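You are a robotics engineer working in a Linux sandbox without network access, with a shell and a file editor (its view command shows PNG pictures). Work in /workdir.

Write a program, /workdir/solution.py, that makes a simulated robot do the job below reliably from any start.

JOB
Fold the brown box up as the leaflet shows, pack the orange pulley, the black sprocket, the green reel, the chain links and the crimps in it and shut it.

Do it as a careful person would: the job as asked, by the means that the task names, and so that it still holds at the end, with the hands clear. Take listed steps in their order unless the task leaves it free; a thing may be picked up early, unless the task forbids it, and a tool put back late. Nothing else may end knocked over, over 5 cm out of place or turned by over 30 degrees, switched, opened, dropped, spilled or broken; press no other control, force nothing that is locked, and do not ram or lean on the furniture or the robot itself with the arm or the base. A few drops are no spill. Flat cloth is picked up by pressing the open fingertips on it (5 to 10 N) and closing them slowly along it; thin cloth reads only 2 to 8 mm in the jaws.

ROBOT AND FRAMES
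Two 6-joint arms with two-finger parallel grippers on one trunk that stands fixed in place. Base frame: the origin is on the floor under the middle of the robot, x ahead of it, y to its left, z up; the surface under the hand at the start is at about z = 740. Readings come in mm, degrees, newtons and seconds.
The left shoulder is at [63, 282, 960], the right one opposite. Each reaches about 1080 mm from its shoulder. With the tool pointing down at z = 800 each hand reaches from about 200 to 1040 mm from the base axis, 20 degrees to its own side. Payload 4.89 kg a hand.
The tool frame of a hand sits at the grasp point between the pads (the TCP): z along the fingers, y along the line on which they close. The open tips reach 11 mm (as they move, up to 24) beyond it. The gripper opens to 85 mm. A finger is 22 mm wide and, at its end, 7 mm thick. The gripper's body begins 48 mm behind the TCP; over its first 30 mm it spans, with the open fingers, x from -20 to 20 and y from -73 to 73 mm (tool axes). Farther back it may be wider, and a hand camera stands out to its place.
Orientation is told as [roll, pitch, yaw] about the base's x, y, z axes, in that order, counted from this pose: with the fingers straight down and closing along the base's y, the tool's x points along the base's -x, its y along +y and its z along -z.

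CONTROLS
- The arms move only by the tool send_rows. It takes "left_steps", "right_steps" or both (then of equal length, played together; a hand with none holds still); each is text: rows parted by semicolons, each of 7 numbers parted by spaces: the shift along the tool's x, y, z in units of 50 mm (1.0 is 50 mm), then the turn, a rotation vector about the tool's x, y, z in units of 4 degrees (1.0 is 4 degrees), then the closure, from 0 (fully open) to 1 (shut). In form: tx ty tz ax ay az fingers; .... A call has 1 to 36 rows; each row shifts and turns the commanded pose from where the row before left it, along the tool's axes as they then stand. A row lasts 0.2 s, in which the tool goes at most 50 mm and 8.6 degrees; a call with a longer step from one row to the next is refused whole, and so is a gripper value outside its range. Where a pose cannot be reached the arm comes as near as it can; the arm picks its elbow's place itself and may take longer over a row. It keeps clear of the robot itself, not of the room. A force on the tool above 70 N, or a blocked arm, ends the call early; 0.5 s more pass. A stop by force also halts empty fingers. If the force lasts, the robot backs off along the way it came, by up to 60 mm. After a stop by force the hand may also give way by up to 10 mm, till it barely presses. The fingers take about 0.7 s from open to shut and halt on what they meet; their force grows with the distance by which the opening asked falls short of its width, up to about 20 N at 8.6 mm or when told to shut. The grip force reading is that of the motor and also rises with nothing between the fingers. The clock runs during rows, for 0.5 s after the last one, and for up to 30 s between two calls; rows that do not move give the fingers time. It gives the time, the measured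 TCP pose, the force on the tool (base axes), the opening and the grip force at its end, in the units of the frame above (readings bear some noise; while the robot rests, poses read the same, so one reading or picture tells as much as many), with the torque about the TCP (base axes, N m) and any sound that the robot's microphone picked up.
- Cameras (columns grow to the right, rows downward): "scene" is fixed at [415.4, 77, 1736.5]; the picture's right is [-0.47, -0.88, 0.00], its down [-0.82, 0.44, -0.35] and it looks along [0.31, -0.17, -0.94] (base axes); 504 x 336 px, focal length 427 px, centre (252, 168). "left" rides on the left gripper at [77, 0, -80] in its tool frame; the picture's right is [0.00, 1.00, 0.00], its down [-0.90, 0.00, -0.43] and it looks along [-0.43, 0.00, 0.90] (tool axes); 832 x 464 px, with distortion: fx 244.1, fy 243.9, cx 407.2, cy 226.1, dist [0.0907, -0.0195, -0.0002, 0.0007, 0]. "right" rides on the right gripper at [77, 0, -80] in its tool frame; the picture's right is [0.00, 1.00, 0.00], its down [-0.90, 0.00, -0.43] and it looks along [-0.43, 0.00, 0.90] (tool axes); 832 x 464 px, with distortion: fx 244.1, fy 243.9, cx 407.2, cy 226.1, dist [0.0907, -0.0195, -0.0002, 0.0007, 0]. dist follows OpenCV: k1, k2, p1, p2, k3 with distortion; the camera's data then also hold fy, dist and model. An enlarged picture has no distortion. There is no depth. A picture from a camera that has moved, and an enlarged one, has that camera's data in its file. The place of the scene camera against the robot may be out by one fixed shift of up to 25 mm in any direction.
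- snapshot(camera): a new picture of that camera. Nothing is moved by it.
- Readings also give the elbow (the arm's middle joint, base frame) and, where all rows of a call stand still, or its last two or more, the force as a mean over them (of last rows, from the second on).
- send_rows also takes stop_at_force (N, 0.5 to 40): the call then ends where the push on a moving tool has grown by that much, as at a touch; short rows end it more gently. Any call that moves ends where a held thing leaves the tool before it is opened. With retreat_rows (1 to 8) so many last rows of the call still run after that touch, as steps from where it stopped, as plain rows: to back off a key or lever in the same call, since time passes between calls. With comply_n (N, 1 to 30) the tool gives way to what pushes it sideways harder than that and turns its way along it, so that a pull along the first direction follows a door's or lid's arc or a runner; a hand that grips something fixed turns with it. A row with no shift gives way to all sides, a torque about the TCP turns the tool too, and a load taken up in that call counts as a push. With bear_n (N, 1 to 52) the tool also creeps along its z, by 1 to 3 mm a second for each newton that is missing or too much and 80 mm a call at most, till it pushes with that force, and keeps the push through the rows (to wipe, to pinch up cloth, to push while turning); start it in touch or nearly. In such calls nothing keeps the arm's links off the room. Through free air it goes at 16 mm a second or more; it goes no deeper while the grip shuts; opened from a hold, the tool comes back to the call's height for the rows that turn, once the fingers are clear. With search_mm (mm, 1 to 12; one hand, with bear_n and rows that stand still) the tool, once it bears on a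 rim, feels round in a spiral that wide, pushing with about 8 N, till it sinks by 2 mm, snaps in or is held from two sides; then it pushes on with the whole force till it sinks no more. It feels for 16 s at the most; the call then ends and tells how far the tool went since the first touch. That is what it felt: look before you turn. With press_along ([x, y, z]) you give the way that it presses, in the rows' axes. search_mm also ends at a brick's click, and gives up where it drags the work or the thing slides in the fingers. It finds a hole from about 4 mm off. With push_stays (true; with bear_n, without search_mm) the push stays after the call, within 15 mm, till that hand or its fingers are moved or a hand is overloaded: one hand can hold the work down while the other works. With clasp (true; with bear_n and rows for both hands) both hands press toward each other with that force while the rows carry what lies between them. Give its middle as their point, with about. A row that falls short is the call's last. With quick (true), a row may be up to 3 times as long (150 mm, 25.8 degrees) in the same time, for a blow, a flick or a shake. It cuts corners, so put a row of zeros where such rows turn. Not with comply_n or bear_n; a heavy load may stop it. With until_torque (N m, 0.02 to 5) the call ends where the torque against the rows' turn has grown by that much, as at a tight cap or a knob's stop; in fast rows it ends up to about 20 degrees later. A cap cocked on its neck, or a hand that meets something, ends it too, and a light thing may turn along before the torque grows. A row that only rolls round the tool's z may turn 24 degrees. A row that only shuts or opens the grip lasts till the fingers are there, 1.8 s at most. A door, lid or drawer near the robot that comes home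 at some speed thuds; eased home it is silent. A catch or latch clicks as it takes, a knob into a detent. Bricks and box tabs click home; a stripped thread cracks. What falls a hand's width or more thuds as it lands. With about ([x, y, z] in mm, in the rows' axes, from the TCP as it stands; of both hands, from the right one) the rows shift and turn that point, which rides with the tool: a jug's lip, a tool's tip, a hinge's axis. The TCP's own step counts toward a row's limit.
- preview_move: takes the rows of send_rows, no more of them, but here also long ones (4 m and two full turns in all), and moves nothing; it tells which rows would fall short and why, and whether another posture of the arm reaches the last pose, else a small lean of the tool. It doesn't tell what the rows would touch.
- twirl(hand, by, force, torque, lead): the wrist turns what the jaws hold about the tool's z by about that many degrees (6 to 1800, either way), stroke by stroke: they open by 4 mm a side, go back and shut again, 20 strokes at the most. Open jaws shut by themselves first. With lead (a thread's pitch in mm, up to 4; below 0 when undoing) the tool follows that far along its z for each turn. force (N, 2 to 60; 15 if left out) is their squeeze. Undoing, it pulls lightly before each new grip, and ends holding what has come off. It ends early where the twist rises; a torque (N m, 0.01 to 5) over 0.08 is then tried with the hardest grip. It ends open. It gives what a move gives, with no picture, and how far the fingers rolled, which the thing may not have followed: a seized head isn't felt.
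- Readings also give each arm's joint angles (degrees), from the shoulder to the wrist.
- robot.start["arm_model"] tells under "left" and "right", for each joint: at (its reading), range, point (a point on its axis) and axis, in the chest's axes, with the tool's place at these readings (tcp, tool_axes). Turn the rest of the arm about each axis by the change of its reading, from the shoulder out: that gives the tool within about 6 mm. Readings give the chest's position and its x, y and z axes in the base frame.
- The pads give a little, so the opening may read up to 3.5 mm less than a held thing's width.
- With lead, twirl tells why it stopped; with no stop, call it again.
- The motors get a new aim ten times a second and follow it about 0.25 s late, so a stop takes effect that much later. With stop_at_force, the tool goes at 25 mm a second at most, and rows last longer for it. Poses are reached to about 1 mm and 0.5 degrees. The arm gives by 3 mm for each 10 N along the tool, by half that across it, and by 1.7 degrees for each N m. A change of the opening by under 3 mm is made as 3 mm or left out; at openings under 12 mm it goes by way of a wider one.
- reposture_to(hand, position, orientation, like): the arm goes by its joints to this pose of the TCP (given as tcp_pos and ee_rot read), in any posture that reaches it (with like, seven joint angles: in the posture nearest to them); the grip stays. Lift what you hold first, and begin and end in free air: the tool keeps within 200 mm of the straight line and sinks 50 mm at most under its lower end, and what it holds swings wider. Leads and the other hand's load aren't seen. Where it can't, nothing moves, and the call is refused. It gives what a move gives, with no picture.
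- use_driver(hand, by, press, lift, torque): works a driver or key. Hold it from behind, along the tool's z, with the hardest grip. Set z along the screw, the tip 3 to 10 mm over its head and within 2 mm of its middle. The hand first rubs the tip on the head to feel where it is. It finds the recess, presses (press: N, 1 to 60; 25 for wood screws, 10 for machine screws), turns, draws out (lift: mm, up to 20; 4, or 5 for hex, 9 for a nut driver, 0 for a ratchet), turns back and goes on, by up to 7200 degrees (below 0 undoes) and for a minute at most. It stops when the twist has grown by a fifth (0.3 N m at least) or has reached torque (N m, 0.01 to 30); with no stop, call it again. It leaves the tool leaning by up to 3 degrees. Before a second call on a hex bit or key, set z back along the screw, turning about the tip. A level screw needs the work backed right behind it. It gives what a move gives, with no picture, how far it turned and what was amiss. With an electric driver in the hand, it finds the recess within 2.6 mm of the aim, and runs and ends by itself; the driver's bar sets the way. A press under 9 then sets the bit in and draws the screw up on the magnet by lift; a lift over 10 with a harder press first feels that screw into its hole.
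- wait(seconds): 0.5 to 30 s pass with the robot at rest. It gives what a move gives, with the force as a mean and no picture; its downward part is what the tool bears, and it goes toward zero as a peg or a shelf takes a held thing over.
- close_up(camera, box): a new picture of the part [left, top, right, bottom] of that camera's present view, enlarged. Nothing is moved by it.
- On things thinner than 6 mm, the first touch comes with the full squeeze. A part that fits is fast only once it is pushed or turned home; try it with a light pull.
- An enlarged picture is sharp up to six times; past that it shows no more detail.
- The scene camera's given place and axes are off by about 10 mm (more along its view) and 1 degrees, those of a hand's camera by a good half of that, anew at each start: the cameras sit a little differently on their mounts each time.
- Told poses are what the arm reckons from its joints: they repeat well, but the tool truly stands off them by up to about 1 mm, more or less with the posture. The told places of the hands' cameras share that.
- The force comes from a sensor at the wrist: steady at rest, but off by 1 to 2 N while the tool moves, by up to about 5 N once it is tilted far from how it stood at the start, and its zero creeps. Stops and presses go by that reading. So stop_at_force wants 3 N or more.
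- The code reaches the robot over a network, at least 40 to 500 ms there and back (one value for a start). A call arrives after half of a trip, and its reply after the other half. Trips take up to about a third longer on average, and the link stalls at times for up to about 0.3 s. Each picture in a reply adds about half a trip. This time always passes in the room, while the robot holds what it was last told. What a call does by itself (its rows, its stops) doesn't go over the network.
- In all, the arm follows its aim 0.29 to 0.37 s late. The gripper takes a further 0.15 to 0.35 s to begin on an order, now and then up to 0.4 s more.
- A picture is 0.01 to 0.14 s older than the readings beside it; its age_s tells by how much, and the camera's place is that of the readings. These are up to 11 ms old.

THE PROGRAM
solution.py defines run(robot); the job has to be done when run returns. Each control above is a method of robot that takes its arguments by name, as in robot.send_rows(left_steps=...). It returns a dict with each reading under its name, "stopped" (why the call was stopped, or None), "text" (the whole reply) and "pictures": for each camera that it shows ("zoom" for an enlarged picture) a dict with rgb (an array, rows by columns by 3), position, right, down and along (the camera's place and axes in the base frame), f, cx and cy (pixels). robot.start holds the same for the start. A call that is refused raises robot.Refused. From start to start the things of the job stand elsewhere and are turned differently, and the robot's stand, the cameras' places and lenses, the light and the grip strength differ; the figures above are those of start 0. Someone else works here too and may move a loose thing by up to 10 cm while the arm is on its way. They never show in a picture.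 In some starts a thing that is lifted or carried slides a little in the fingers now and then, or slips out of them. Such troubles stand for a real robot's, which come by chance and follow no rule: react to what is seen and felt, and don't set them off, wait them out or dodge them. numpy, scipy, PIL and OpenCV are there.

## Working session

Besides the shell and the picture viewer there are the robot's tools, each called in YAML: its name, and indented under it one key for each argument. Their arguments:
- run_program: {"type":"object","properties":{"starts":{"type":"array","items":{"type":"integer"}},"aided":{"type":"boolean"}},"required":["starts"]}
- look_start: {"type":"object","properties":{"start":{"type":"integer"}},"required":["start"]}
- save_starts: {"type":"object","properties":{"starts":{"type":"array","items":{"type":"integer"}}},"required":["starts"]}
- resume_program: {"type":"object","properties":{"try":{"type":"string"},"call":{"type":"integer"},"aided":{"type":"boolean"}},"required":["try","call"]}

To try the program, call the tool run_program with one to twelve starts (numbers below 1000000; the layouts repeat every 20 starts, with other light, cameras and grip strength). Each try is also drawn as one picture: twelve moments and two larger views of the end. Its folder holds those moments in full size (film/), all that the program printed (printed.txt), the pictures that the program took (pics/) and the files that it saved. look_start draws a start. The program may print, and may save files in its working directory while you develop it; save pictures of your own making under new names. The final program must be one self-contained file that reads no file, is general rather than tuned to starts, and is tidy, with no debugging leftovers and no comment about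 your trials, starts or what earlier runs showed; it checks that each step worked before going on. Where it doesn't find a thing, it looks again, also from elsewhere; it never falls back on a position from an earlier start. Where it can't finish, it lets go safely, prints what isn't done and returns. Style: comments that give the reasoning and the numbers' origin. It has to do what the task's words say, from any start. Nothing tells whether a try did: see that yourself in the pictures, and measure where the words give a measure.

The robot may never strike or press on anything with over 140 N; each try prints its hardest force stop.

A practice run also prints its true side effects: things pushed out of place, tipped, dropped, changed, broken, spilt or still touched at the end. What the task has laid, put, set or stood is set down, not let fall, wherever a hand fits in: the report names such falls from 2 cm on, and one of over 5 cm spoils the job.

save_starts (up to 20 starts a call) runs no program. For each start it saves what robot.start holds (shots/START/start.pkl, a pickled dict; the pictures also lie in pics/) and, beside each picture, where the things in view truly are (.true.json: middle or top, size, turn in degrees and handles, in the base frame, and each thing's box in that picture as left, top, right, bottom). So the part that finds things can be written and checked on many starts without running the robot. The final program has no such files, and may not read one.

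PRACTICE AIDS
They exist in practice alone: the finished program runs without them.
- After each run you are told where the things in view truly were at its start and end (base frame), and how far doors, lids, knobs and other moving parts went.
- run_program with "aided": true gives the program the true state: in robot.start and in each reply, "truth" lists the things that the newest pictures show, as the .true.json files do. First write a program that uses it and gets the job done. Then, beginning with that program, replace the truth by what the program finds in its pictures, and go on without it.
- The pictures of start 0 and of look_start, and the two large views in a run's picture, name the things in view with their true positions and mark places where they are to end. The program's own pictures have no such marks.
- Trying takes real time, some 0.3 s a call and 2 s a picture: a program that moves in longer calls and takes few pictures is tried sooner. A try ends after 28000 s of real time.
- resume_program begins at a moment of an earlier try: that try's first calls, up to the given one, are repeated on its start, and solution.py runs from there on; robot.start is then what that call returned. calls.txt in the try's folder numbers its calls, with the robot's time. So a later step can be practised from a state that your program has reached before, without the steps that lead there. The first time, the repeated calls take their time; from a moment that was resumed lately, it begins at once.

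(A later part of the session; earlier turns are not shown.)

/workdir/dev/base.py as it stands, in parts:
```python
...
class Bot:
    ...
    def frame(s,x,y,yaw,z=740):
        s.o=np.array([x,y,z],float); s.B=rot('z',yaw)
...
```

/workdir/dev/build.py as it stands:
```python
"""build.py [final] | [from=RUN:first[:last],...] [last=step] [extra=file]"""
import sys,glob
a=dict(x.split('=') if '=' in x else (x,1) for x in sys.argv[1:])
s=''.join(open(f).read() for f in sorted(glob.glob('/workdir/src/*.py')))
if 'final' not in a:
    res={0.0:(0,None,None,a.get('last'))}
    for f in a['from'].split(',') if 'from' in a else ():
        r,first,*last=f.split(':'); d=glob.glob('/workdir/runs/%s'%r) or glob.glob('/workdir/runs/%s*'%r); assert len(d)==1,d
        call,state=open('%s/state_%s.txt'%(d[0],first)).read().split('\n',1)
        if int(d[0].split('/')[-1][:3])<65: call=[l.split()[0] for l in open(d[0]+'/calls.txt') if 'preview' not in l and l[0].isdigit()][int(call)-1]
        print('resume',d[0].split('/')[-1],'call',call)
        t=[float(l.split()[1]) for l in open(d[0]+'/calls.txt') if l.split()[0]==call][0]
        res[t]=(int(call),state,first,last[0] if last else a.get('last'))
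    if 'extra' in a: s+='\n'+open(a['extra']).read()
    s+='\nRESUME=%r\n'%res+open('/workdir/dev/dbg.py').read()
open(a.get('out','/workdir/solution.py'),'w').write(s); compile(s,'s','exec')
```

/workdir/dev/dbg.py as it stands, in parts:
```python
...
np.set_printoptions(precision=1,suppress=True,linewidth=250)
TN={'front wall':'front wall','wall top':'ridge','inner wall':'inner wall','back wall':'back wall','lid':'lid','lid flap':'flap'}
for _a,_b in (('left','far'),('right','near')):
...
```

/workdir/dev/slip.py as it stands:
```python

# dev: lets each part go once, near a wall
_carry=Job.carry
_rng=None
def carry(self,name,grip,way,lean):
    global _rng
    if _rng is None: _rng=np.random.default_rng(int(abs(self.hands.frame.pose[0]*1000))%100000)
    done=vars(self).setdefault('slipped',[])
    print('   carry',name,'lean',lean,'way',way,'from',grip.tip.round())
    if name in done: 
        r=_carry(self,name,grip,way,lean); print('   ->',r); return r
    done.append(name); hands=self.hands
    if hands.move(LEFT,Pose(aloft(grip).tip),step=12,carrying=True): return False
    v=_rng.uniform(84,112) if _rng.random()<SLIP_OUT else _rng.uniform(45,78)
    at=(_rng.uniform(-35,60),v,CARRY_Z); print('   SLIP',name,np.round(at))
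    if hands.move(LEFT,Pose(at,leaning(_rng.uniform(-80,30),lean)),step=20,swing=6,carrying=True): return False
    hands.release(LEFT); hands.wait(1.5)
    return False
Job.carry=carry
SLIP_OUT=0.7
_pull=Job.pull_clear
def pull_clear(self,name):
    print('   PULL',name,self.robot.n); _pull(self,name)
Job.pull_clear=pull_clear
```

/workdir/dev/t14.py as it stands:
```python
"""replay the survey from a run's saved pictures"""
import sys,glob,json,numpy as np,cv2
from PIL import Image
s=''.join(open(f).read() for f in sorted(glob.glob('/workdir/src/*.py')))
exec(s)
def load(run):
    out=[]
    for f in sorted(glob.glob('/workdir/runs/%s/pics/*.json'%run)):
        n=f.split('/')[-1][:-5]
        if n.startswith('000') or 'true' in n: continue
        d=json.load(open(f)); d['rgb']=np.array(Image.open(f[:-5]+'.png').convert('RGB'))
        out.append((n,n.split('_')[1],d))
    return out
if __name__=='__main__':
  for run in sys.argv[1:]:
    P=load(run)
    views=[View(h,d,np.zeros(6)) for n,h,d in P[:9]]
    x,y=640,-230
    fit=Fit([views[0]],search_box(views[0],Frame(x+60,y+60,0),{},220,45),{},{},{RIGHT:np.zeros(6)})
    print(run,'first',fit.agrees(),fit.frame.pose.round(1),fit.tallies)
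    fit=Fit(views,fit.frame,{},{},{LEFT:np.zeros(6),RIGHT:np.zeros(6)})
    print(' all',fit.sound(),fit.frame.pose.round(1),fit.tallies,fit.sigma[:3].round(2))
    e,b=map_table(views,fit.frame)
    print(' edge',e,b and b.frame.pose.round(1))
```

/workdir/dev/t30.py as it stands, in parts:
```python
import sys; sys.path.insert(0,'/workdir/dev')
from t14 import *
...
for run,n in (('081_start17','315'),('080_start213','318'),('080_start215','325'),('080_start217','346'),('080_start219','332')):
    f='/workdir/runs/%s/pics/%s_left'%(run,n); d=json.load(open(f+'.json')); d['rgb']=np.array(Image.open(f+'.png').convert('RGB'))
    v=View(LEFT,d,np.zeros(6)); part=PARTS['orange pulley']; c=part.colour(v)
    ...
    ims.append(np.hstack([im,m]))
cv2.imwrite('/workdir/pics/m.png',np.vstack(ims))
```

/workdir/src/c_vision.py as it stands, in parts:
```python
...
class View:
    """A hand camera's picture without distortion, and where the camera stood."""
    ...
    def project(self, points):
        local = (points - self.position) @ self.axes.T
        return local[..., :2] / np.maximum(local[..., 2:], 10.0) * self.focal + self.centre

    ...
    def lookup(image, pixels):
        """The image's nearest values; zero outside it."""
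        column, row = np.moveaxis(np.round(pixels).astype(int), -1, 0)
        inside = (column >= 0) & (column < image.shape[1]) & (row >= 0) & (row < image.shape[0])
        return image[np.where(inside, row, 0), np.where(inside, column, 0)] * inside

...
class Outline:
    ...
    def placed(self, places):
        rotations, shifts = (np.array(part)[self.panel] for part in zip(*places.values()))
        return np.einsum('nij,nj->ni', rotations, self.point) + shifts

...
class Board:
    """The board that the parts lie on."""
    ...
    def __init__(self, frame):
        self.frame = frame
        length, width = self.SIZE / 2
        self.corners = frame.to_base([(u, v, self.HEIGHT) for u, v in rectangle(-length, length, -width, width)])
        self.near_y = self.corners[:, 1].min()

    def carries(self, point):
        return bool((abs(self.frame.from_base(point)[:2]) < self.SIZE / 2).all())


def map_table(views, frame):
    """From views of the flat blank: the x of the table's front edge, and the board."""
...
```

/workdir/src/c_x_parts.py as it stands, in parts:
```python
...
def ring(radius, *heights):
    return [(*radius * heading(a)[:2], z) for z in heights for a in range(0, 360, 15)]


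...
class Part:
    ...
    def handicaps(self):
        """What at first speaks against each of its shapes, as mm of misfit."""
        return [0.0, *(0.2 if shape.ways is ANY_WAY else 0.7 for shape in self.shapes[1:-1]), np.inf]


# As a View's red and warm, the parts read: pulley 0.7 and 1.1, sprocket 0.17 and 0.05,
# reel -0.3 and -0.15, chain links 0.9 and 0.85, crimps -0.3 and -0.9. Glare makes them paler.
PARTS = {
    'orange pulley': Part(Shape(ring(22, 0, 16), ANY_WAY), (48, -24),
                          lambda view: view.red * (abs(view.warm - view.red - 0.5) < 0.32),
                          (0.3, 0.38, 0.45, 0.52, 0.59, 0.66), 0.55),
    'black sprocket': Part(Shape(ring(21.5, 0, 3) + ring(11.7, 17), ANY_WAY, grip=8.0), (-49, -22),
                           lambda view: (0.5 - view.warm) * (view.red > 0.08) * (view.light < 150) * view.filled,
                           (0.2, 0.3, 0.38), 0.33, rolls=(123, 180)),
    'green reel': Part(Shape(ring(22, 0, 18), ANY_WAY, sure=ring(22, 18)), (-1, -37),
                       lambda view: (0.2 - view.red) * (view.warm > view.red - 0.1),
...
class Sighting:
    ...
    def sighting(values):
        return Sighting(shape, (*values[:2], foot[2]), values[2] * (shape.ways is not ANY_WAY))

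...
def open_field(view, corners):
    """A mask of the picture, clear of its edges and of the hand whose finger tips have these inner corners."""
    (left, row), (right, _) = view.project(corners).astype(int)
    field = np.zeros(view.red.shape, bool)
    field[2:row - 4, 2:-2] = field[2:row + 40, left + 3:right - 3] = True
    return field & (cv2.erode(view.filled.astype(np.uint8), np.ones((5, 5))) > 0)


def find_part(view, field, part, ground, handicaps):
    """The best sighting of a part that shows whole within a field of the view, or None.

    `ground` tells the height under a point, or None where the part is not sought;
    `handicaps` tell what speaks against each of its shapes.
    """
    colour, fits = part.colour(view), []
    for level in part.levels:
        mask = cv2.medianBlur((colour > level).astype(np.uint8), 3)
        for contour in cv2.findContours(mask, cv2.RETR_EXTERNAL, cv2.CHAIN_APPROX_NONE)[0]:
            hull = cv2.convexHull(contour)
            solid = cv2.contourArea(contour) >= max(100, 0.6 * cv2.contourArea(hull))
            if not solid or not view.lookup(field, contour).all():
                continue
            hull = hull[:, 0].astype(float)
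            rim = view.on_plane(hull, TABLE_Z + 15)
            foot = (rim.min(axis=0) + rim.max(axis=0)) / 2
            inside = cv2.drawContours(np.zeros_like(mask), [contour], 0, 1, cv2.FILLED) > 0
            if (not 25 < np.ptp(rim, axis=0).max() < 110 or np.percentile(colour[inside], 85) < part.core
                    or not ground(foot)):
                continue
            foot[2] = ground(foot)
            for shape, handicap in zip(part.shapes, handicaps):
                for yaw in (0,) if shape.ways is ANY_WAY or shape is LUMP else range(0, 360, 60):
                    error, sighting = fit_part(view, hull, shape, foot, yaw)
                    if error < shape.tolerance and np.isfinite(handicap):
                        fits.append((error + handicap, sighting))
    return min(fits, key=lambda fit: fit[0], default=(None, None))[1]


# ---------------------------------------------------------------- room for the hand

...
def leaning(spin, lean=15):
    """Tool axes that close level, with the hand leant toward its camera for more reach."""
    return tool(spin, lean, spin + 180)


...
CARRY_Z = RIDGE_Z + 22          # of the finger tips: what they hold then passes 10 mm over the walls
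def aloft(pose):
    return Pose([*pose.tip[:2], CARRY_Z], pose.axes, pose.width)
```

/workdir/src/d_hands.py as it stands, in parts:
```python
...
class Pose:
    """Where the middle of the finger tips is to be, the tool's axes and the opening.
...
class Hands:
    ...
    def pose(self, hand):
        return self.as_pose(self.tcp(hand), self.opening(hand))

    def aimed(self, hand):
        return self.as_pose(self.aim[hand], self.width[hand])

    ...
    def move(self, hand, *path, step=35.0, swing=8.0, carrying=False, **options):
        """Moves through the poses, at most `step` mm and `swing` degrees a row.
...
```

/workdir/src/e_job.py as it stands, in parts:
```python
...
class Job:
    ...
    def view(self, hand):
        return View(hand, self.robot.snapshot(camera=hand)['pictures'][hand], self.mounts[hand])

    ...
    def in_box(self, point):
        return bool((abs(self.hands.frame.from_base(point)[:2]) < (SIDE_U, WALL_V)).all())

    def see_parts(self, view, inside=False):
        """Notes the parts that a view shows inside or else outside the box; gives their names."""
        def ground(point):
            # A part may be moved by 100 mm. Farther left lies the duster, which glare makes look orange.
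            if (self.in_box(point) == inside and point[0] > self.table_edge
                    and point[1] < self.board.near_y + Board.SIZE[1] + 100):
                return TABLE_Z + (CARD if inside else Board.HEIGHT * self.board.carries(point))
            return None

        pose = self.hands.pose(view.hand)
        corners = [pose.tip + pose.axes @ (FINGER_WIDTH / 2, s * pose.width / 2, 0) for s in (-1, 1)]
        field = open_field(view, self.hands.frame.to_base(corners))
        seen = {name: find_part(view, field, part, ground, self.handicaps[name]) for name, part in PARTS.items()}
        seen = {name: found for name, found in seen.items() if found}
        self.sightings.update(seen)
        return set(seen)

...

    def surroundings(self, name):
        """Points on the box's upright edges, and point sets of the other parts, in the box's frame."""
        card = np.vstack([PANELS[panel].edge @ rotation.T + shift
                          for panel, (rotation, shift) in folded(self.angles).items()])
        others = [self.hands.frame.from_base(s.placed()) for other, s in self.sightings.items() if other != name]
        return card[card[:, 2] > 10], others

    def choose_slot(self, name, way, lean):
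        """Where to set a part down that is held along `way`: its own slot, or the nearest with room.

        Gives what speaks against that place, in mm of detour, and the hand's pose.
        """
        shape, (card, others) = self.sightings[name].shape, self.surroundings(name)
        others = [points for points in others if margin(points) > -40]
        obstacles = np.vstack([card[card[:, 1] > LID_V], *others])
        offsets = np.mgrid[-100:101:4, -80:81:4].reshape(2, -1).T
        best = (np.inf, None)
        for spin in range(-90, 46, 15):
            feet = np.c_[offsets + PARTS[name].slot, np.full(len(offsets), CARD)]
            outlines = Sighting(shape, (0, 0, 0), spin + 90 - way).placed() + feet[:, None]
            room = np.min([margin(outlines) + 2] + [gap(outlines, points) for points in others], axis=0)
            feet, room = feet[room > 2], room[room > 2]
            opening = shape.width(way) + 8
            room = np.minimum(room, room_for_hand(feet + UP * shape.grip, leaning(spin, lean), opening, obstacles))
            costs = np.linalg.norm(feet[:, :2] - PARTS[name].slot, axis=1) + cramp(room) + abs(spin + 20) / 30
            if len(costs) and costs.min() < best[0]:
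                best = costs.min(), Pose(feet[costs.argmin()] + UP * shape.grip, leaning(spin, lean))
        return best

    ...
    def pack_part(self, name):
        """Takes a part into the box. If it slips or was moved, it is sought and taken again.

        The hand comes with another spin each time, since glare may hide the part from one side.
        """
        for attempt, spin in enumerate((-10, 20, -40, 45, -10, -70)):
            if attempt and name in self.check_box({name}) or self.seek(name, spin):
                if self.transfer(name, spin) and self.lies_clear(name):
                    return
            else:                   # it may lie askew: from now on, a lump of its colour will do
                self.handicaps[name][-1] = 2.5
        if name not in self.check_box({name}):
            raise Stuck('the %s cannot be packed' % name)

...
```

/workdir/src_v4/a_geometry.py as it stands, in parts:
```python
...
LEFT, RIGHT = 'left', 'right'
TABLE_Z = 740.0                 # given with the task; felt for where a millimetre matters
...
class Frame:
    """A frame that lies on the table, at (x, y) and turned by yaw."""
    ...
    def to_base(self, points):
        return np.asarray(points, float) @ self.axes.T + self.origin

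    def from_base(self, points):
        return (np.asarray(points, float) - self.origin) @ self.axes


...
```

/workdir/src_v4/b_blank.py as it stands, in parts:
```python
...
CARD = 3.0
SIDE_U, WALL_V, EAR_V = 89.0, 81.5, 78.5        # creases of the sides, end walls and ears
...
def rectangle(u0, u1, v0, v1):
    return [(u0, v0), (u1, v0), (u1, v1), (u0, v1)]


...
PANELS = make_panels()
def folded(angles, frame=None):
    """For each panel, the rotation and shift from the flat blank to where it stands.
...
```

```bash
cd /workdir && awk '$1>=287 && $1<=310' runs/083_start302/trace.txt | grep -E "grasp|carry|let_go" | cut -c1-170; echo; awk '$1>=415 && $1<=460' runs/083_start306/trace.txt | grep -E "grasp|carry" | cut -c1-170; echo;  awk '$1>=299 && $1<=372' runs/083_start306/trace.txt | grep -E "grasp|carry" | cut -c1-170; sed -n '/SLIP black/,$p' runs/083_start303/printed.txt | grep -v " l (" | cut -c1-120 | head -20; ls runs/083_start303/pics | grep png | tail -20 | tr '\n' ' '
```

```text
306 t851 transfer:1532 grasp:1484 | l tip [-16.4 138.6  10.3] aim [-16.9 138.5   5. ] F [-0.4 -1.2  1.6] w 57.1 g 0  ['stopped in row 14 (left hand): the force on the too
307 t853 transfer:1532 grasp:1487 | l tip [-16.3 138.3  12. ] aim [-16.5 138.6  12.5] F [-0.1  0.1 -0.3] w 57.1 g 0  
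308 t855 transfer:1532 grasp:1488 | l tip [-17.1 138.3  16.1] aim [-16.3 138.3  12.2] F [-2.5 -2.   3.5] w 42.0 g 23  
309 t856 carry:1668 carry:1510 | l tip [-16.6 138.8  34.9] aim [-16.9 138.5  74. ] F [ 0.4 -0.3 -0.4] w 17.7 g 3  ['stopped in row 3 (left hand): the held thing left the 
310 t859 let_go:1492 release:842 | l tip [-16.6 138.9  34.9] aim [-16.6 138.8  34.9] F [-0.3  0.   0.3] w 28.1 g 0  

421 t1029 transfer:1532 grasp:1484 | l tip [ 56.7 136.6  12.7] aim [ 56.2 137.4   5. ] F [ 0.4 -0.5  0.5] w 57.7 g 0  ['stopped in row 14 (left hand): the force on the to
437 t1061 transfer:1532 grasp:1484 | l tip [ 56.1 137.7  12.5] aim [ 56.7 137.3   5. ] F [-0.3 -0.8  1.4] w 57.0 g 0  ['stopped in row 14 (left hand): the force on the to
455 t1096 transfer:1532 grasp:1484 | l tip [ 55.9 137.9  12.6] aim [ 56.3 137.8   5. ] F [-0.6 -0.8  1.5] w 58.4 g 0  ['stopped in row 14 (left hand): the force on the to

302 t803 transfer:1532 grasp:1484 | l tip [ 44.6 143.   12.4] aim [ 45.3 142.6   8. ] F [-0.1 -0.   0.9] w 56.7 g 0  ['stopped in row 14 (left hand): the force on the too
303 t804 transfer:1532 grasp:1487 | l tip [ 44.7 143.5  14.6] aim [ 44.5 143.   14.5] F [-0.3 -0.2 -0.7] w 56.7 g 0  
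304 t807 transfer:1532 grasp:1488 | l tip [ 44.1 142.7  16.7] aim [ 44.7 143.5  14.7] F [-0.7 -0.1  5.8] w 0.0 g 27  
320 t838 transfer:1532 grasp:1484 | l tip [ 60.  154.   19.3] aim [ 59.9 154.3  18. ] F [-0.2 -0.3  0.8] w 37.1 g 0  
321 t840 transfer:1532 grasp:1488 | l tip [ 59.5 154.4  19.2] aim [ 59.9 154.3  18. ] F [ 0.4 -0.3  2.8] w 0.0 g 23  
362 t912 transfer:1532 grasp:1484 | l tip [ 49.5 143.8  12.7] aim [ 49.9 143.9   8. ] F [ 0.1 -1.   1.5] w 57.7 g 0  ['stopped in row 14 (left hand): the force on the too
363 t914 transfer:1532 grasp:1487 | l tip [ 49.5 143.7  14.7] aim [ 49.5 143.8  14.6] F [-0.4 -0.7  0.3] w 57.7 g 0  
364 t916 transfer:1532 grasp:1488 | l tip [ 49.9 143.4  17.3] aim [ 49.5 143.7  14.6] F [0.6 0.4 4.6] w 0.0 g 26  
   SLIP black sprocket [-14.  67.  74.]
    288 in pull(52,-27,3) e0.3
    290 in pull(51,-26,3) e1.3
    292 in pull(52,-26,3) e0.2
    294 out reel(127,265,10) e0.6 link(170,184,10) e0.7 y1 crim(219,262,10) e1.4 y-2
    296 out reel(127,266,10) e0.6 link(170,184,10) e1.1 y-5
    298 out reel(128,266,10) e0.5 link(170,184,10) e0.7 y-1
    300 out reel(127,266,10) e0.5 link(170,184,10) e1.2 y3
    302 out link(170,184,10) e1.3 y0 crim(219,262,10) e1.7 y0
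    304 out reel(128,266,10) e0.6 link(169,184,10) e0.4 y1 crim(218,265,10) e2.9 y-0
    306 in pull(51,-26,3) e0.1
    308 in pull(51,-26,3) e1.1
    310 in pull(51,-26,3) e0.6
    312 out reel(126,265,10) e1.3 link(168,182,10) e1.1 y-0 crim(217,261,10) e0.8 y5
    314 out reel(125,265,10) e1.6 link(168,183,10) e0.7 y-2 crim(219,262,10) e1.9 y-1
    316 out reel(126,264,10) e1.8 link(168,183,10) e0.9 y1 crim(217,261,10) e0.4 y-0
    318 out reel(126,265,10) e0.9 link(170,182,10) e2.2 y2
    320 out reel(129,261,10) e5.1 link(169,182,10) e2.1 y-1 crim(218,260,10) e1.9 y1
    322 out spro LUMP(417,256,0) e491.9 y-84
   > 328 ['transfer:1530', 'approach:1473'] stopped in row 12 (left hand): the force on the tool passed its limit at 70 
323_left.png 335_left.png 337_left.png 339_left.png 341_left.png 343_left.png 346_left.png 348_left.png 350_left.png 352_left.png 354_left.png 356_left.png 358_left.png 360_left.png 362_left.png 364_left.png 367_left.png 369_left.png 371_left.png 382_scene.png 
```

```bash
cd /workdir && cat > dev/t28.py <<'EOF'
import sys; sys.path.insert(0,'/workdir/dev')
from t14 import *
ims=[]
for n in sys.argv[3:]:
    f='/workdir/runs/%s/pics/%s_left'%(sys.argv[1],n); d=json.load(open(f+'.json')); d['rgb']=np.array(Image.open(f+'.png').convert('RGB'))
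    v=View(LEFT,d,np.zeros(6)); part=PARTS[sys.argv[2].replace('_',' ')]; c=part.colour(v)
    im=v.rgb[:,:,::-1].astype(np.uint8).copy(); m=np.zeros_like(im); m[c>part.levels[0]]=(255,0,0); m[c>part.core]=(0,255,255)
    ims.append(np.vstack([im[:280,200:620],m[:280,200:620]]))
cv2.imwrite('/workdir/pics/m.png',np.hstack(ims))
EOF
python3 dev/t28.py 083_start303 black_sprocket 335 337 339
```

```text
(no output)
```

View /workdir/pics/m.png

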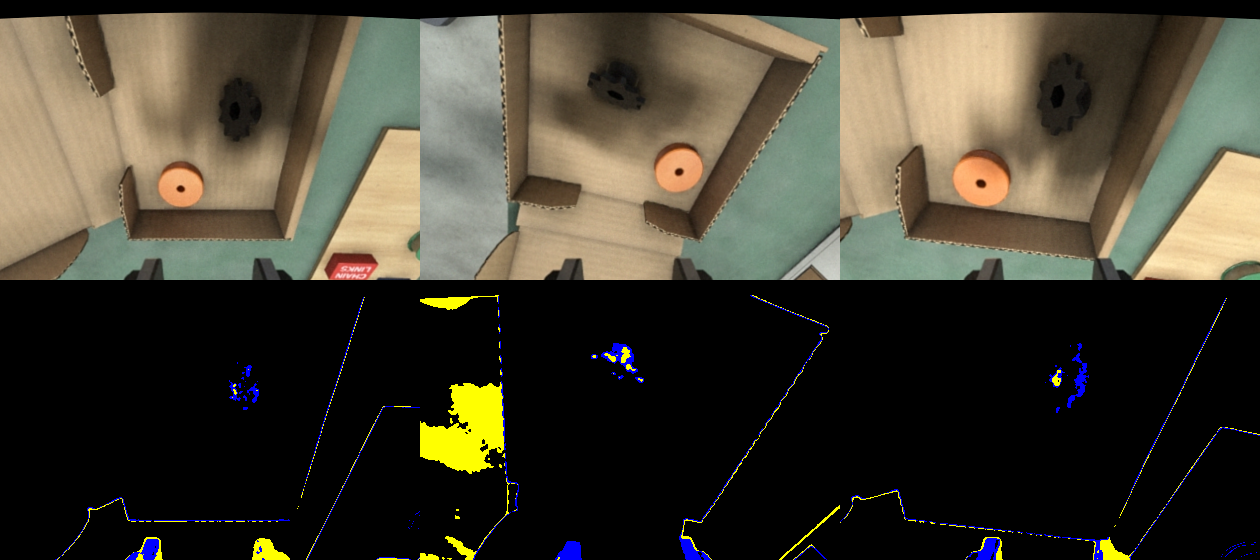

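```bash
cd /workdir && cat dev/t23.py | head -50; ls -la runs/08[123]*/log.pkl; cat > dev/t31.py <<'EOF'
import sys; sys.path.insert(0,'/workdir/dev')
from t14 import *
np.set_printoptions(precision=2,suppress=True,linewidth=200)
f='/workdir/runs/083_start303/pics/335_left'; d=json.load(open(f+'.json')); d['rgb']=np.array(Image.open(f+'.png').convert('RGB'))
v=View(LEFT,d,np.zeros(6))
for n,a in (('light',v.light),('warm',v.warm),('red',v.red)): print(n,a[120,400:530:7])
EOF
python3 dev/t31.py
```

```text
"box fits on logged views + surveys, under synthetic light"
src=open('/workdir/dev/t11.py').read(); exec(src[:src.index('def one')])
import json
def one(d):
    K={h:gain(d,h) for h in (LEFT,RIGHT)}; out=[]; E=[]
    for l in pickle.load(open(d+'/log.pkl','rb')):
        tp,ta=true_pose(l['truth'])
        if tp is None or (not l['doubts'] and l['angles']): continue
        if np.linalg.norm(tp[:2]-l['frame'][:2])>12: continue
        v=View(l['hand'],brighten(l['pic'],K[l['hand']]),l['mounts'][l['hand']]); ang=dict(l['angles'])
        for n in l['doubts']:
            if n in ta and abs(ta[n]-ang[n])>10: ang[n]=ta[n]+5
        f=Fit([v],Frame(*l['frame']),ang,l['doubts']); e=f.frame.pose-tp
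        if not f.sound(): out.append('%d%s UNSOUND %s'%(l['n'],l['hand'][0],f.tallies[0]))
        else: E.append([np.linalg.norm(e[:2]),abs(e[2]),f.tallies[0][0]])
    P=[]
    for f in sorted(glob.glob(d+'/pics/*.json')):
        n=f.split('/')[-1][:-5]
        if n.startswith('000') or 'true' in n or len(P)==9: continue
        p=json.load(open(f)); p['rgb']=np.array(Image.open(f[:-5]+'.png').convert('RGB')); h=n.split('_')[1]; P.append(View(h,brighten(p,K[h]),np.zeros(6)))
    f=Fit(P[:1],search_box(P[0],Frame(700,-170,0),{},220,45),{},{},{RIGHT:np.zeros(6)}); a=f.agrees()
    f=Fit(P,f.frame,{},{},{LEFT:np.zeros(6),RIGHT:np.zeros(6)}); e,b=map_table(P,f.frame)
    E=np.array(E)
    return '%s n%d mean %s max %s | survey %s %s %s %s | %s'%(d[-2:],len(E),E.mean(0),E.max(0)[:2],a,f.sound(),e,b and b.frame.pose,', '.join(out))
with ProcessPoolExecutor(2) as ex:
    for r in ex.map(one,[d for a in sys.argv[1:] for d in sorted(glob.glob('runs/%s*'%a))]): print(r)
-rw-r--r-- 1 agent agent  33692794 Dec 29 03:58 runs/081_start17/log.pkl
-rw-r--r-- 1 agent agent  70869526 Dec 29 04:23 runs/082_start17/log.pkl
-rw-r--r-- 1 agent agent  85974504 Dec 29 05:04 runs/083_start300/log.pkl
-rw-r--r-- 1 agent agent 133610387 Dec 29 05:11 runs/083_start301/log.pkl
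-rw-r--r-- 1 agent agent  80166126 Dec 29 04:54 runs/083_start302/log.pkl
-rw-r--r-- 1 agent agent  63898902 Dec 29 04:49 runs/083_start303/log.pkl
-rw-r--r-- 1 agent agent  80165592 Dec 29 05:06 runs/083_start304/log.pkl
-rw-r--r-- 1 agent agent  87140121 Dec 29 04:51 runs/083_start305/log.pkl
-rw-r--r-- 1 agent agent 114962055 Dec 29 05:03 runs/083_start306/log.pkl
-rw-r--r-- 1 agent agent 119668602 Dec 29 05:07 runs/083_start307/log.pkl
light [100.52  96.41  87.28  30.71  30.88  26.94  31.31  29.72  27.96  58.93  66.25  69.28  67.24  51.06  46.15  57.4   67.26 103.63 117.01]
warm [0.49 0.5  0.47 0.46 0.35 0.3  0.36 0.37 0.28 0.46 0.47 0.46 0.43 0.46 0.62 0.62 0.62 0.49 0.49]
red [0.34 0.35 0.35 0.32 0.32 0.28 0.3  0.32 0.26 0.3  0.33 0.33 0.32 0.35 0.39 0.39 0.39 0.36 0.35]
```

```bash
cd /workdir && cat > dev/t32.py <<'EOF'
"""benchmark of one part's detection on logged packing views: t32.py part runs..."""
import sys,pickle; sys.path.insert(0,'/workdir/dev')
from t14 import *
from multiprocessing import Pool
np.set_printoptions(precision=0,suppress=True,linewidth=200)
C=np.array([[0,1,0],[-.9,0,-.43],[-.43,0,.9]]); C/=np.linalg.norm(C,axis=1)[:,None]
name=sys.argv[1].replace('_',' '); part=PARTS[name]
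base=lambda view,k,l0:(0.5-view.warm+k*np.maximum(0,l0-view.light))*(view.red>0.08)*(view.light<150)*view.filled
VAR={'now':part.colour}
if 'spro' in name: VAR.update({'old':lambda v:base(v,0,0),'a':lambda v:base(v,.012,50),'b':lambda v:base(v,.008,60)})
def one(d):
    res={k:[0,0,0,[],[]] for k in VAR}
    for l in pickle.load(open(d+'/log.pkl','rb')):
        if l['hand']!=LEFT or l['angles'].get('back wall',0)<35 or l['angles'].get('lid',0)>20: continue
        F=Frame(*l['frame']); v=View(LEFT,l['pic'],l['mounts'][LEFT]); T=v.told_axes.T@C; tcp=v.told_position-T@[77,0,-80]
        field=open_field(v,[tcp+T@(11,s*20,20) for s in(-1,1)])
        tr={t['name']:t for t in l['truth']}; t=tr.get(name)
        if t and t['centre'][2]>790: continue
        b=Board(Frame(F.pose[0]+117,F.pose[1]+230,0))
        inb=lambda p:(abs(F.from_base(p)[:2])<(SIDE_U,WALL_V)).all()
        ground=lambda p:(743. if inb(p) else 740.+10*b.carries(p)) if F.pose[0]-100<p[0]<F.pose[0]+330 and p[1]<F.pose[1]+400 else None
        vis=bool(t) and v.lookup(field,v.project(np.array(ring(24,-8,8))+t['centre'])).all()
        for k,c in VAR.items():
            part.colour=c; s=find_part(v,field,part,ground,part.handicaps()); r=res[k]
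            e=s and t and np.linalg.norm(s.foot[:2]-t['centre'][:2])
            if s and t and e<12: r[0]+=1; r[4].append(e)
            elif s: r[2]+=1; r[3].append('%d:%s'%(l['n'],F.from_base(s.foot)[:2]))
            elif vis: r[1]+=1
    return d[-3:]+' '+' | '.join('%s hit %d miss %d false %d e %.1f %s'%(k,*r[:3],np.mean(r[4] or [0]),' '.join(r[3][:3])) for k,r in res.items())
with Pool(2) as p:
    for r in p.imap(one,[d for a in sys.argv[2:] for d in sorted(glob.glob('runs/%s*'%a))]): print(r,flush=True)
EOF
sed -i "s/^VAR={'now':part.colour}/VAR={} if 'spro' in name else {'now':part.colour}/" dev/t32.py; time python3 dev/t32.py black_sprocket 082 083
```

```text
t17 old hit 29 miss 2 false 1 e 1.4 261:[ 81. 202.] | a hit 28 miss 4 false 0 e 1.1  | b hit 29 miss 3 false 0 e 1.2 
300 old hit 25 miss 0 false 0 e 1.4  | a hit 26 miss 0 false 0 e 1.7  | b hit 26 miss 0 false 0 e 1.7 
301 old hit 54 miss 0 false 0 e 2.5  | a hit 53 miss 1 false 0 e 2.3  | b hit 53 miss 1 false 0 e 2.3 
302 old hit 28 miss 1 false 2 e 1.4 296:[ 88. 198.] 317:[ 90. 201.] | a hit 34 miss 0 false 0 e 1.6  | b hit 34 miss 0 false 0 e 1.5 
303 old hit 13 miss 6 false 1 e 2.0 320:[-28.  10.] | a hit 19 miss 1 false 0 e 2.1  | b hit 19 miss 1 false 0 e 2.1 
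304 old hit 21 miss 0 false 1 e 2.7 417:[-55. -41.] | a hit 22 miss 0 false 0 e 2.5  | b hit 22 miss 0 false 0 e 2.3 
305 old hit 33 miss 0 false 6 e 1.5 254:[ 87. 196.] 272:[ 87. 195.] 290:[ 87. 196.] | a hit 39 miss 0 false 1 e 1.4 339:[ 92. 199.] | b hit 39 miss 0 false 1 e 1.4 339:[ 67. 165.]
306 old hit 32 miss 0 false 16 e 2.5 325:[ 50. 143.] 329:[ 48. 142.] 333:[ 57. 147.] | a hit 32 miss 0 false 15 e 2.7 325:[ 50. 143.] 329:[ 48. 142.] 333:[ 57. 147.] | b hit 32 miss 0 false 15 e 2.6 325:[ 50. 143.] 329:[ 48. 142.] 333:[ 57. 147.]
307 old hit 21 miss 23 false 2 e 2.1 245:[ 69. 172.] 380:[ 66. -38.] | a hit 49 miss 4 false 0 e 1.9  | b hit 49 miss 4 false 0 e 1.7 
real	1m41.384s
user	3m7.855s
sys	0m1.843s
```

```bash
cd /workdir && python3 - <<'EOF'
p='src/c_x_parts.py'; s=open(p).read()
s=s.replace('''                           lambda view: (0.5 - view.warm) * (view.red > 0.08) * (view.light < 150) * view.filled,
                           (0.2, 0.3, 0.38), 0.33, rolls=(123, 180)),
''','''                           lambda view: ((0.5 - view.warm + np.maximum(0, 60 - view.light) / 125)
                                         * (view.red > 0.08) * (view.light < 150) * view.filled),
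                           (0.2, 0.3, 0.38), 0.33, rolls=(123, 180)),
''')
s=s.replace('''reel -0.3 and -0.15, chain links 0.9 and 0.85, crimps -0.3 and -0.9. Glare makes them paler.
''','''reel -0.3 and -0.15, chain links 0.9 and 0.85, crimps -0.3 and -0.9. Glare makes them paler.
# In shade the sprocket takes on the card's hue, but stays half as light.
''')
open(p,'w').write(s)
EOF
for p in orange_pulley green_reel chain_links crimps; do echo $p; python3 dev/t32.py $p 082 083; done; cat dev/t19.py | head -30
```

```text
orange_pulley
t17 now hit 32 miss 9 false 0 e 1.0 
300 now hit 28 miss 0 false 0 e 1.8 
301 now hit 60 miss 0 false 0 e 1.4 
302 now hit 12 miss 18 false 0 e 2.1 
303 now hit 17 miss 1 false 0 e 1.4 
304 now hit 29 miss 0 false 0 e 0.6 
305 now hit 2 miss 0 false 0 e 1.3 
306 now hit 38 miss 0 false 12 e 1.2 325:[ 50. -24.] 327:[ 50. -24.] 329:[ 48. -24.]
307 now hit 53 miss 1 false 1 e 0.7 332:[ 67. -23.]
green_reel
t17 now hit 29 miss 1 false 0 e 1.0 
300 now hit 22 miss 1 false 0 e 1.5 
301 now hit 39 miss 1 false 0 e 1.5 
302 now hit 19 miss 0 false 0 e 1.0 
303 now hit 12 miss 1 false 0 e 1.3 
304 now hit 28 miss 1 false 0 e 1.1 
305 now hit 28 miss 0 false 0 e 1.1 
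306 now hit 36 miss 0 false 5 e 1.3 331:[117. 280.] 333:[119. 281.] 353:[117. 281.]
307 now hit 48 miss 0 false 0 e 1.1 
chain_links
t17 now hit 29 miss 3 false 0 e 1.9 
300 now hit 21 miss 1 false 0 e 2.5 
301 now hit 31 miss 3 false 0 e 1.9 
302 now hit 17 miss 1 false 0 e 1.5 
303 now hit 16 miss 0 false 0 e 1.1 
304 now hit 19 miss 5 false 0 e 1.0 
305 now hit 26 miss 0 false 0 e 2.0 
306 now hit 12 miss 0 false 3 e 1.2 331:[160. 199.] 353:[160. 199.] 374:[161. 199.]
307 now hit 38 miss 2 false 2 e 1.4 528:[33. 15.] 534:[29. 17.]
crimps
t17 now hit 26 miss 3 false 0 e 1.8 
300 now hit 13 miss 3 false 0 e 2.5 
301 now hit 23 miss 0 false 1 e 2.3 568:[-30.  17.]
302 now hit 16 miss 0 false 0 e 2.5 
303 now hit 10 miss 0 false 0 e 1.4 
304 now hit 12 miss 5 false 0 e 1.0 
305 now hit 24 miss 0 false 0 e 3.0 
306 now hit 10 miss 1 false 3 e 1.4 331:[209. 277.] 353:[209. 277.] 374:[210. 276.]
307 now hit 29 miss 1 false 0 e 2.3 
"parts in the start pictures"
import sys,pickle,os; sys.path.insert(0,'/workdir/dev')
from t16 import *
from concurrent.futures import ProcessPoolExecutor
def one(st):
    S,T,fr,board=start(st); out=[]
    v=View(LEFT,S['pictures'][LEFT],np.zeros(6))
    r,dn,al=v.told_axes; ax=np.array([-.43*al-.9*dn,r,.9*al-.43*dn]).T; tcp=v.told_position-ax@(77,0,-80)
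    field=open_field(v,np.array([tcp+ax@(11,s*85/2,tip_reach(85)) for s in(-1,1)]))
    g=lambda p: None if p[0]<board.frame.pose[0]-220 else 750. if board.carries(p) else 740.
    for n,part in PARTS.items():
        t=T[n]; s=find_part(v,field,part,g,part.handicaps())
        vis=v.lookup(field,v.project(np.array(t['centre'],float))+[[0,-35],[0,30],[32,0],[-32,0]]).all()
        if s:
            e=np.linalg.norm(s.foot[:2]-t['centre'][:2]); out.append((st,n,'ok' if e<22 else 'FALSE',round(e),part.shapes.index(s.shape)))
        elif vis: out.append((st,n,'miss',0,0))
    return out
with ProcessPoolExecutor(2) as ex: R=[x for r in ex.map(one,sorted(os.listdir('shots'),key=int)) for x in r]
for n in PARTS:
    print(n,'ok',sum(r[1]==n and r[2]=='ok' for r in R),'othershape',sum(r[1]==n and r[2]=='ok' and r[4]>0 for r in R),'miss',[r[0] for r in R if r[1]==n and r[2]=='miss'],'false',[(r[0],r[3]) for r in R if r[1]==n and r[2]=='FALSE'])
```

```bash
cd /workdir && cat > dev/t33.py <<'EOF'
"""crops of the misses: t33.py part runs..."""
src=open('/workdir/dev/t32.py').read(); exec(src[:src.index('def one')])
ims=[]
for d in [d for a in sys.argv[2:] for d in sorted(glob.glob('runs/%s*'%a))]:
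    for l in pickle.load(open(d+'/log.pkl','rb')):
        if l['hand']!=LEFT or l['angles'].get('back wall',0)<35 or l['angles'].get('lid',0)>20: continue
        F=Frame(*l['frame']); v=View(LEFT,l['pic'],l['mounts'][LEFT]); T=v.told_axes.T@C; tcp=v.told_position-T@[77,0,-80]
        field=open_field(v,[tcp+T@(11,s*20,20) for s in(-1,1)])
        t={t['name']:t for t in l['truth']}.get(name)
        if not t or t['centre'][2]>790 or not v.lookup(field,v.project(np.array(ring(24,-8,8))+t['centre'])).all(): continue
        s=find_part(v,field,part,lambda p:t['centre'][2]-8,part.handicaps())
        if s and np.linalg.norm(s.foot[:2]-t['centre'][:2])<12: continue
        x,y=v.project(np.array(t['centre'],float)).astype(int); c=part.colour(v)
        im=v.rgb[:,:,::-1].astype(np.uint8).copy(); m=np.zeros_like(im)
        for i,lv in enumerate(part.levels): m[c>lv]=(255-200*i//len(part.levels),250*i//len(part.levels),250*i//len(part.levels))
        crop=lambda a:np.pad(a,((50,50),(50,50),(0,0)))[y:y+100,x:x+100]
        o=np.vstack([crop(im),crop(m)]); cv2.putText(o,'%s %d'%(d[-2:],l['n']),(2,112),0,.4,(255,255,255)); ims.append(o)
while len(ims)%14: ims.append(ims[0]*0)
cv2.imwrite('/workdir/pics/m.png',np.vstack([np.hstack(ims[i:i+14]) for i in range(0,len(ims),14)]))
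EOF
python3 dev/t33.py orange_pulley 082 083_start302
```

```text
(no output)
```

View /workdir/pics/m.png

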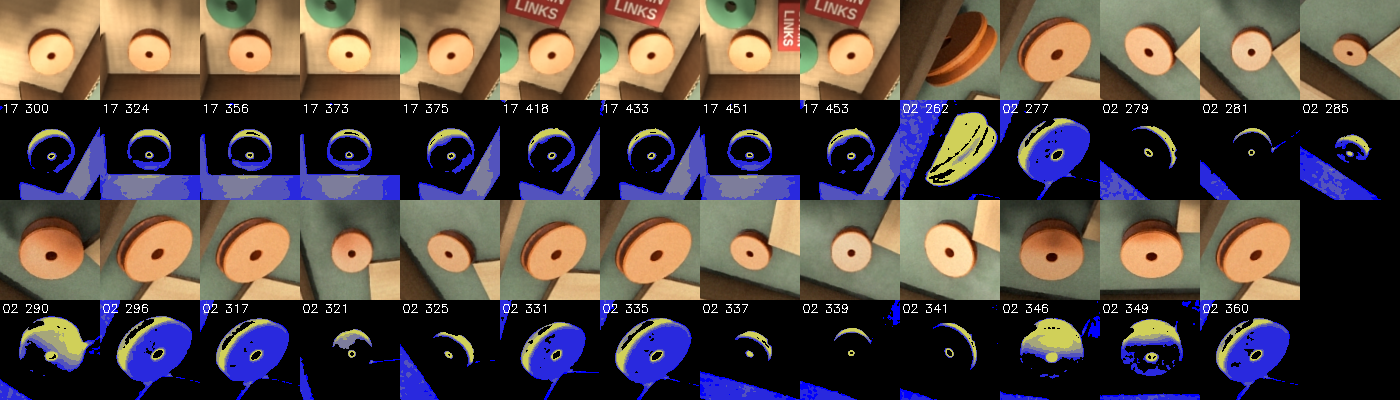

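```bash
cd /workdir && cat > dev/t34.py <<'EOF'
"""variants of the pulley test"""
src=open('/workdir/dev/t32.py').read(); exec(src[:src.index('def one')])
import inspect
ratio=lambda v:v.red*(v.warm>1.25*v.red)*(v.warm<v.red+0.82)
ratio2=lambda v:v.red*(v.warm>1.25*v.red)*(v.warm<np.maximum(v.red+0.82,0))*(v.warm<2.3*v.red)
L=part.levels
_src=s[s.index('def find_part'):s.index('# ---------------------------------------------------------------- room for')]
def variant(pc):
    g=dict(globals()); exec(_src.replace('inside], 85)','inside], %d)'%pc),g); return g['find_part']
VAR={'now':(part.colour,L,.55,85),'a':(ratio,(.16,.23)+L,.55,85),'b':(ratio,(.16,.23)+L,.55,95),'c':(ratio2,(.16,.23)+L,.55,95)}
def one(d):
    res={k:[0,0,0,[],[]] for k in VAR}; FP={k:variant(v[3]) for k,v in VAR.items()}; last=None
    for l in pickle.load(open(d+'/log.pkl','rb')):
        if l['hand']!=LEFT or l['angles'].get('back wall',0)<35 or l['angles'].get('lid',0)>20: continue
        F=Frame(*l['frame']); v=View(LEFT,l['pic'],l['mounts'][LEFT]); T=v.told_axes.T@C; tcp=v.told_position-T@[77,0,-80]
        field=open_field(v,[tcp+T@(11,s*20,20) for s in(-1,1)])
        t={t['name']:t for t in l['truth']}.get(name) or last; last=t
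        if t and t['centre'][2]>790: continue
        b=Board(Frame(F.pose[0]+117,F.pose[1]+230,0))
        inb=lambda p:(abs(F.from_base(p)[:2])<(SIDE_U,WALL_V)).all()
        ground=lambda p:(743. if inb(p) else 740.+10*b.carries(p)) if F.pose[0]-100<p[0]<F.pose[0]+300 and p[1]<F.pose[1]+400 else None
        vis=bool(t) and v.lookup(field,v.project(np.array(ring(24,-8,8))+t['centre'])).all()
        for k,c in VAR.items():
            part.colour,part.levels,part.core=c[:3]; r=res[k]
            s=FP[k](v,field,part,ground,part.handicaps())
            e=s and t and np.linalg.norm(s.foot[:2]-t['centre'][:2])
            if s and t and e<8: r[0]+=1; r[4].append(e)
            elif vis and not s: r[1]+=1
            # what else would be taken for it
            o=FP[k](v,field,part,lambda p:ground(p) if not t or np.linalg.norm(p[:2]-t['centre'][:2])>30 else None,part.handicaps())
            if o or s and t and e>=8: r[2]+=1; r[3].append('%d:%s'%(l['n'],F.from_base((o or s).foot)[:2]))
    return d[-3:]+' '+' | '.join('%s h%d m%d f%d e%.1f %s'%(k,*r[:3],np.mean(r[4] or [0]),' '.join(r[3][:2])) for k,r in res.items())
with Pool(2) as p:
    for r in p.imap(one,[d for a in sys.argv[2:] for d in sorted(glob.glob('runs/%s*'%a))]): print(r,flush=True)
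EOF
time python3 dev/t34.py orange_pulley 082 083
```

```text
t17 now h32 m9 f0 e1.0  | a h20 m21 f0 e1.0  | b h21 m20 f0 e1.0  | c h21 m20 f0 e1.0 
300 now h28 m0 f0 e1.8  | a h28 m0 f0 e1.8  | b h28 m0 f0 e1.8  | c h28 m0 f0 e1.8 
301 now h60 m0 f0 e1.4  | a h60 m0 f0 e1.4  | b h60 m0 f0 e1.4  | c h60 m0 f0 e1.4 
302 now h12 m18 f0 e2.1  | a h17 m12 f1 e2.0 321:[-28. 143.] | b h18 m11 f1 e2.0 321:[-28. 143.] | c h18 m11 f1 e2.0 321:[-28. 143.]
303 now h17 m1 f0 e1.4  | a h16 m2 f0 e1.1  | b h17 m2 f0 e1.1  | c h17 m2 f0 e1.1 
304 now h29 m0 f0 e0.6  | a h29 m0 f0 e0.6  | b h29 m0 f0 e0.6  | c h29 m0 f0 e0.6 
305 now h2 m33 f0 e1.3  | a h2 m33 f0 e1.3  | b h2 m33 f0 e1.3  | c h2 m33 f0 e1.3 
306 now h50 m0 f0 e1.2  | a h50 m0 f0 e1.2  | b h50 m0 f1 e1.2 392:[102. -41.] | c h50 m0 f1 e1.2 392:[102. -41.]
307 now h53 m1 f1 e0.7 332:[ 67. -23.] | a h53 m1 f1 e0.7 332:[ 67. -23.] | b h53 m1 f1 e0.7 332:[ 67. -23.] | c h53 m1 f1 e0.7 332:[ 67. -23.]
real	2m58.247s
user	5m37.707s
sys	0m1.327s
```

```bash
cd /workdir && python3 - <<'EOF'
s=open('dev/t34.py').read()
a=s.index("VAR={"); b=s.index("\n",a)
s=s[:a]+"""lax=lambda v:v.red*(v.warm>v.red+.18)*(v.warm<v.red+0.82)
lax2=lambda v:v.red*(v.warm>v.red+np.minimum(.18,.3*v.red))*(v.warm<v.red+0.82)
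VAR={'d':(lax,(.16,.23)+L,.55,90),'e':(lax2,(.16,.23)+L,.55,90),'f':(lax2,(.12,.18,.24)+L,.5,90)}"""+s[b:]
open('dev/t34.py','w').write(s)
EOF
python3 dev/t34.py orange_pulley 082 083_start30{2,3,6,7}; python3 - <<'EOF'
import sys,pickle; sys.path.insert(0,'/workdir/dev')
from t14 import *
np.set_printoptions(precision=2,suppress=True,linewidth=200)
for d,ns in(('083_start302',(279,281,337,341)),('082_start17',(324,373))):
  for l in pickle.load(open('/workdir/runs/%s/log.pkl'%d,'rb')):
    if l['n'] in ns:
        v=View(LEFT,l['pic'],l['mounts'][LEFT]); t={t['name']:t for t in l['truth']}['orange pulley']
        px=v.project(np.array(ring(13,8))+t['centre']); print(l['n'],np.median(v.lookup(v.red,px)).round(2),np.median(v.lookup(v.warm,px)).round(2),np.median(v.lookup(v.rgb[...,0],px)),'card',np.median(v.red[v.card]).round(2),np.median(v.warm[v.card]).round(2))
EOF
```

```text
t17 d h34 m7 f0 e1.0  | e h21 m20 f0 e1.1  | f h21 m20 f0 e1.1 
302 d h12 m18 f0 e2.1  | e h18 m12 f0 e2.0  | f h18 m12 f0 e2.0 
303 d h17 m1 f0 e1.4  | e h17 m2 f0 e1.1  | f h17 m2 f0 e1.1 
306 d h50 m0 f0 e1.2  | e h50 m0 f0 e1.2  | f h50 m0 f3 e1.2 347:[101. -47.] 392:[102. -41.]
307 d h53 m1 f1 e0.7 332:[ 67. -23.] | e h53 m1 f1 e0.7 332:[ 67. -23.] | f h53 m1 f1 e0.7 332:[ 67. -23.]
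279 0.33 0.42 248.7539 card 0.3 0.43
281 0.27 0.33 238.75195 card 0.29 0.4
337 0.37 0.52 240.51562 card 0.29 0.41
341 0.26 0.35 254.32568 card 0.3 0.43
324 0.37 0.53 255.0 card 0.3 0.41
373 0.36 0.52 255.0 card 0.29 0.4
```

```bash
cd /workdir && python3 - <<'EOF'
p='src/c_vision.py'; s=open(p).read()
s=s.replace('''        self.corners = frame.to_base([(u, v, self.HEIGHT) for u, v in rectangle(-length, length, -width, width)])
        self.near_y = self.corners[:, 1].min()

    def carries(self, point):
        return bool((abs(self.frame.from_base(point)[:2]) < self.SIZE / 2).all())
''','''        self.corners = frame.to_base([(u, v, self.HEIGHT) for u, v in rectangle(-length, length, -width, width)])
        self.rim = np.linspace(self.corners, np.roll(self.corners, -1, axis=0), 50).reshape(-1, 3)
        self.near_y = self.corners[:, 1].min()

    def carries(self, point, beyond=0.0):
        """True if a point is over the board, or at most so far beyond its rim."""
        return bool((abs(self.frame.from_base(point)[:2]) < self.SIZE / 2 + beyond).all())
''')
open(p,'w').write(s)
p='src/e_job.py'; s=open(p).read()
old=s[s.index("            # A part may be moved by 100 mm."):s.index("                return TABLE_Z + (CARD if inside")]
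s=s.replace(old,"            if self.in_box(point) == inside and self.in_work_area(point):\n")
s=s.replace('''    def see_parts(self, view, inside=False):
''','''    def in_work_area(self, point):
        """Where a part may get to: 100 mm round the board, and round the box up to the leaflet's foot.

        Beyond that, the leaflet's pictures and the duster's folds could be taken for one.
        """
        depth = point[0] - self.table_edge
        return depth > 0 and (self.board.carries(point, 100) or depth < 330 and point[1] < self.board.near_y)

    def see_parts(self, view, inside=False):
''')
old=s[s.index("    def surroundings(self, name):"):s.index("    def choose_slot(")]
s=s.replace(old,'''    def surroundings(self, name):
        """Points on the box's upright edges, and point sets of what else is in a part's way, in the box's frame."""
        card = np.vstack([PANELS[panel].edge @ rotation.T + shift
                          for panel, (rotation, shift) in folded(self.angles).items()])
        others = [sighting.placed() for other, sighting in self.sightings.items() if other != name]
        if not self.board.carries(self.sightings[name].foot):
            others.append(self.board.rim)
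        return card[card[:, 2] > 10], [self.hands.frame.from_base(points) for points in others]

''')
s=s.replace("enumerate((-10, 20, -40, 45, -10, -70))","enumerate((-10, 20, -40, 45, -70) * 2)")
open(p,'w').write(s)
s=open('dev/slip.py').read()
s=s.replace("""    v=_rng.uniform(84,112) if _rng.random()<SLIP_OUT else _rng.uniform(45,78)
    at=(_rng.uniform(-35,60),v,CARRY_Z); print('   SLIP',name,np.round(at))
    if hands.move(LEFT,Pose(at,leaning(_rng.uniform(-80,30),lean)),step=20,swing=6,carrying=True): return False
""","""    slot=self.choose_slot(name,way,lean)[1]; here=hands.aimed(LEFT)
    v=_rng.uniform(30,165); k=(here.tip[1]-v)/(here.tip[1]-slot.tip[1])
    at=here.tip+(aloft(slot).tip-here.tip)*k; print('   SLIP',name,np.round(at))
    axes=here.axes@Rotation.from_rotvec(Rotation.from_matrix(here.axes.T@slot.axes).as_rotvec()*k).as_matrix()
    if hands.move(LEFT,Pose(at,axes),step=20,swing=6,carrying=True): return False
""")
open('dev/slip2.py','w').write(s)
EOF
awk 'length>120{print FILENAME": "FNR}' src/*.py; python3 dev/t19.py; python3 dev/build.py extra=dev/slip.py from=083_start302:pack,083_start306:pack,083_start303:pack
```

```text
orange pulley ok 46 othershape 0 miss ['1', '3', '4', '7', '8', '9', '13', '14', '16', '17', '19', '206', '1000', '1001', '1008', '1009', '1012', '1013', '1014', '1015', '1016', '1018', '1021', '1022', '1023', '1025', '1027', '1029', '1030', '1032', '1033', '1035', '1036', '1037', '1038', '1040', '1045', '1047', '1049', '1051', '1052', '1053', '1055', '1056', '1057', '1059', '1060', '1063', '1064', '1065', '1067', '1068', '1069', '1072', '1073', '1075', '1077', '1078', '1080', '1081', '1083', '1084', '1085', '1087', '1090', '1094', '1095', '1096', '1097', '1098'] false []
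black sprocket ok 105 othershape 0 miss [] false []
green reel ok 95 othershape 0 miss ['1', '1008', '1009'] false []
chain links ok 57 othershape 0 miss ['1064'] false []
crimps ok 51 othershape 0 miss ['1095'] false []
resume 083_start302 call 240
resume 083_start306 call 233
resume 083_start303 call 227
```

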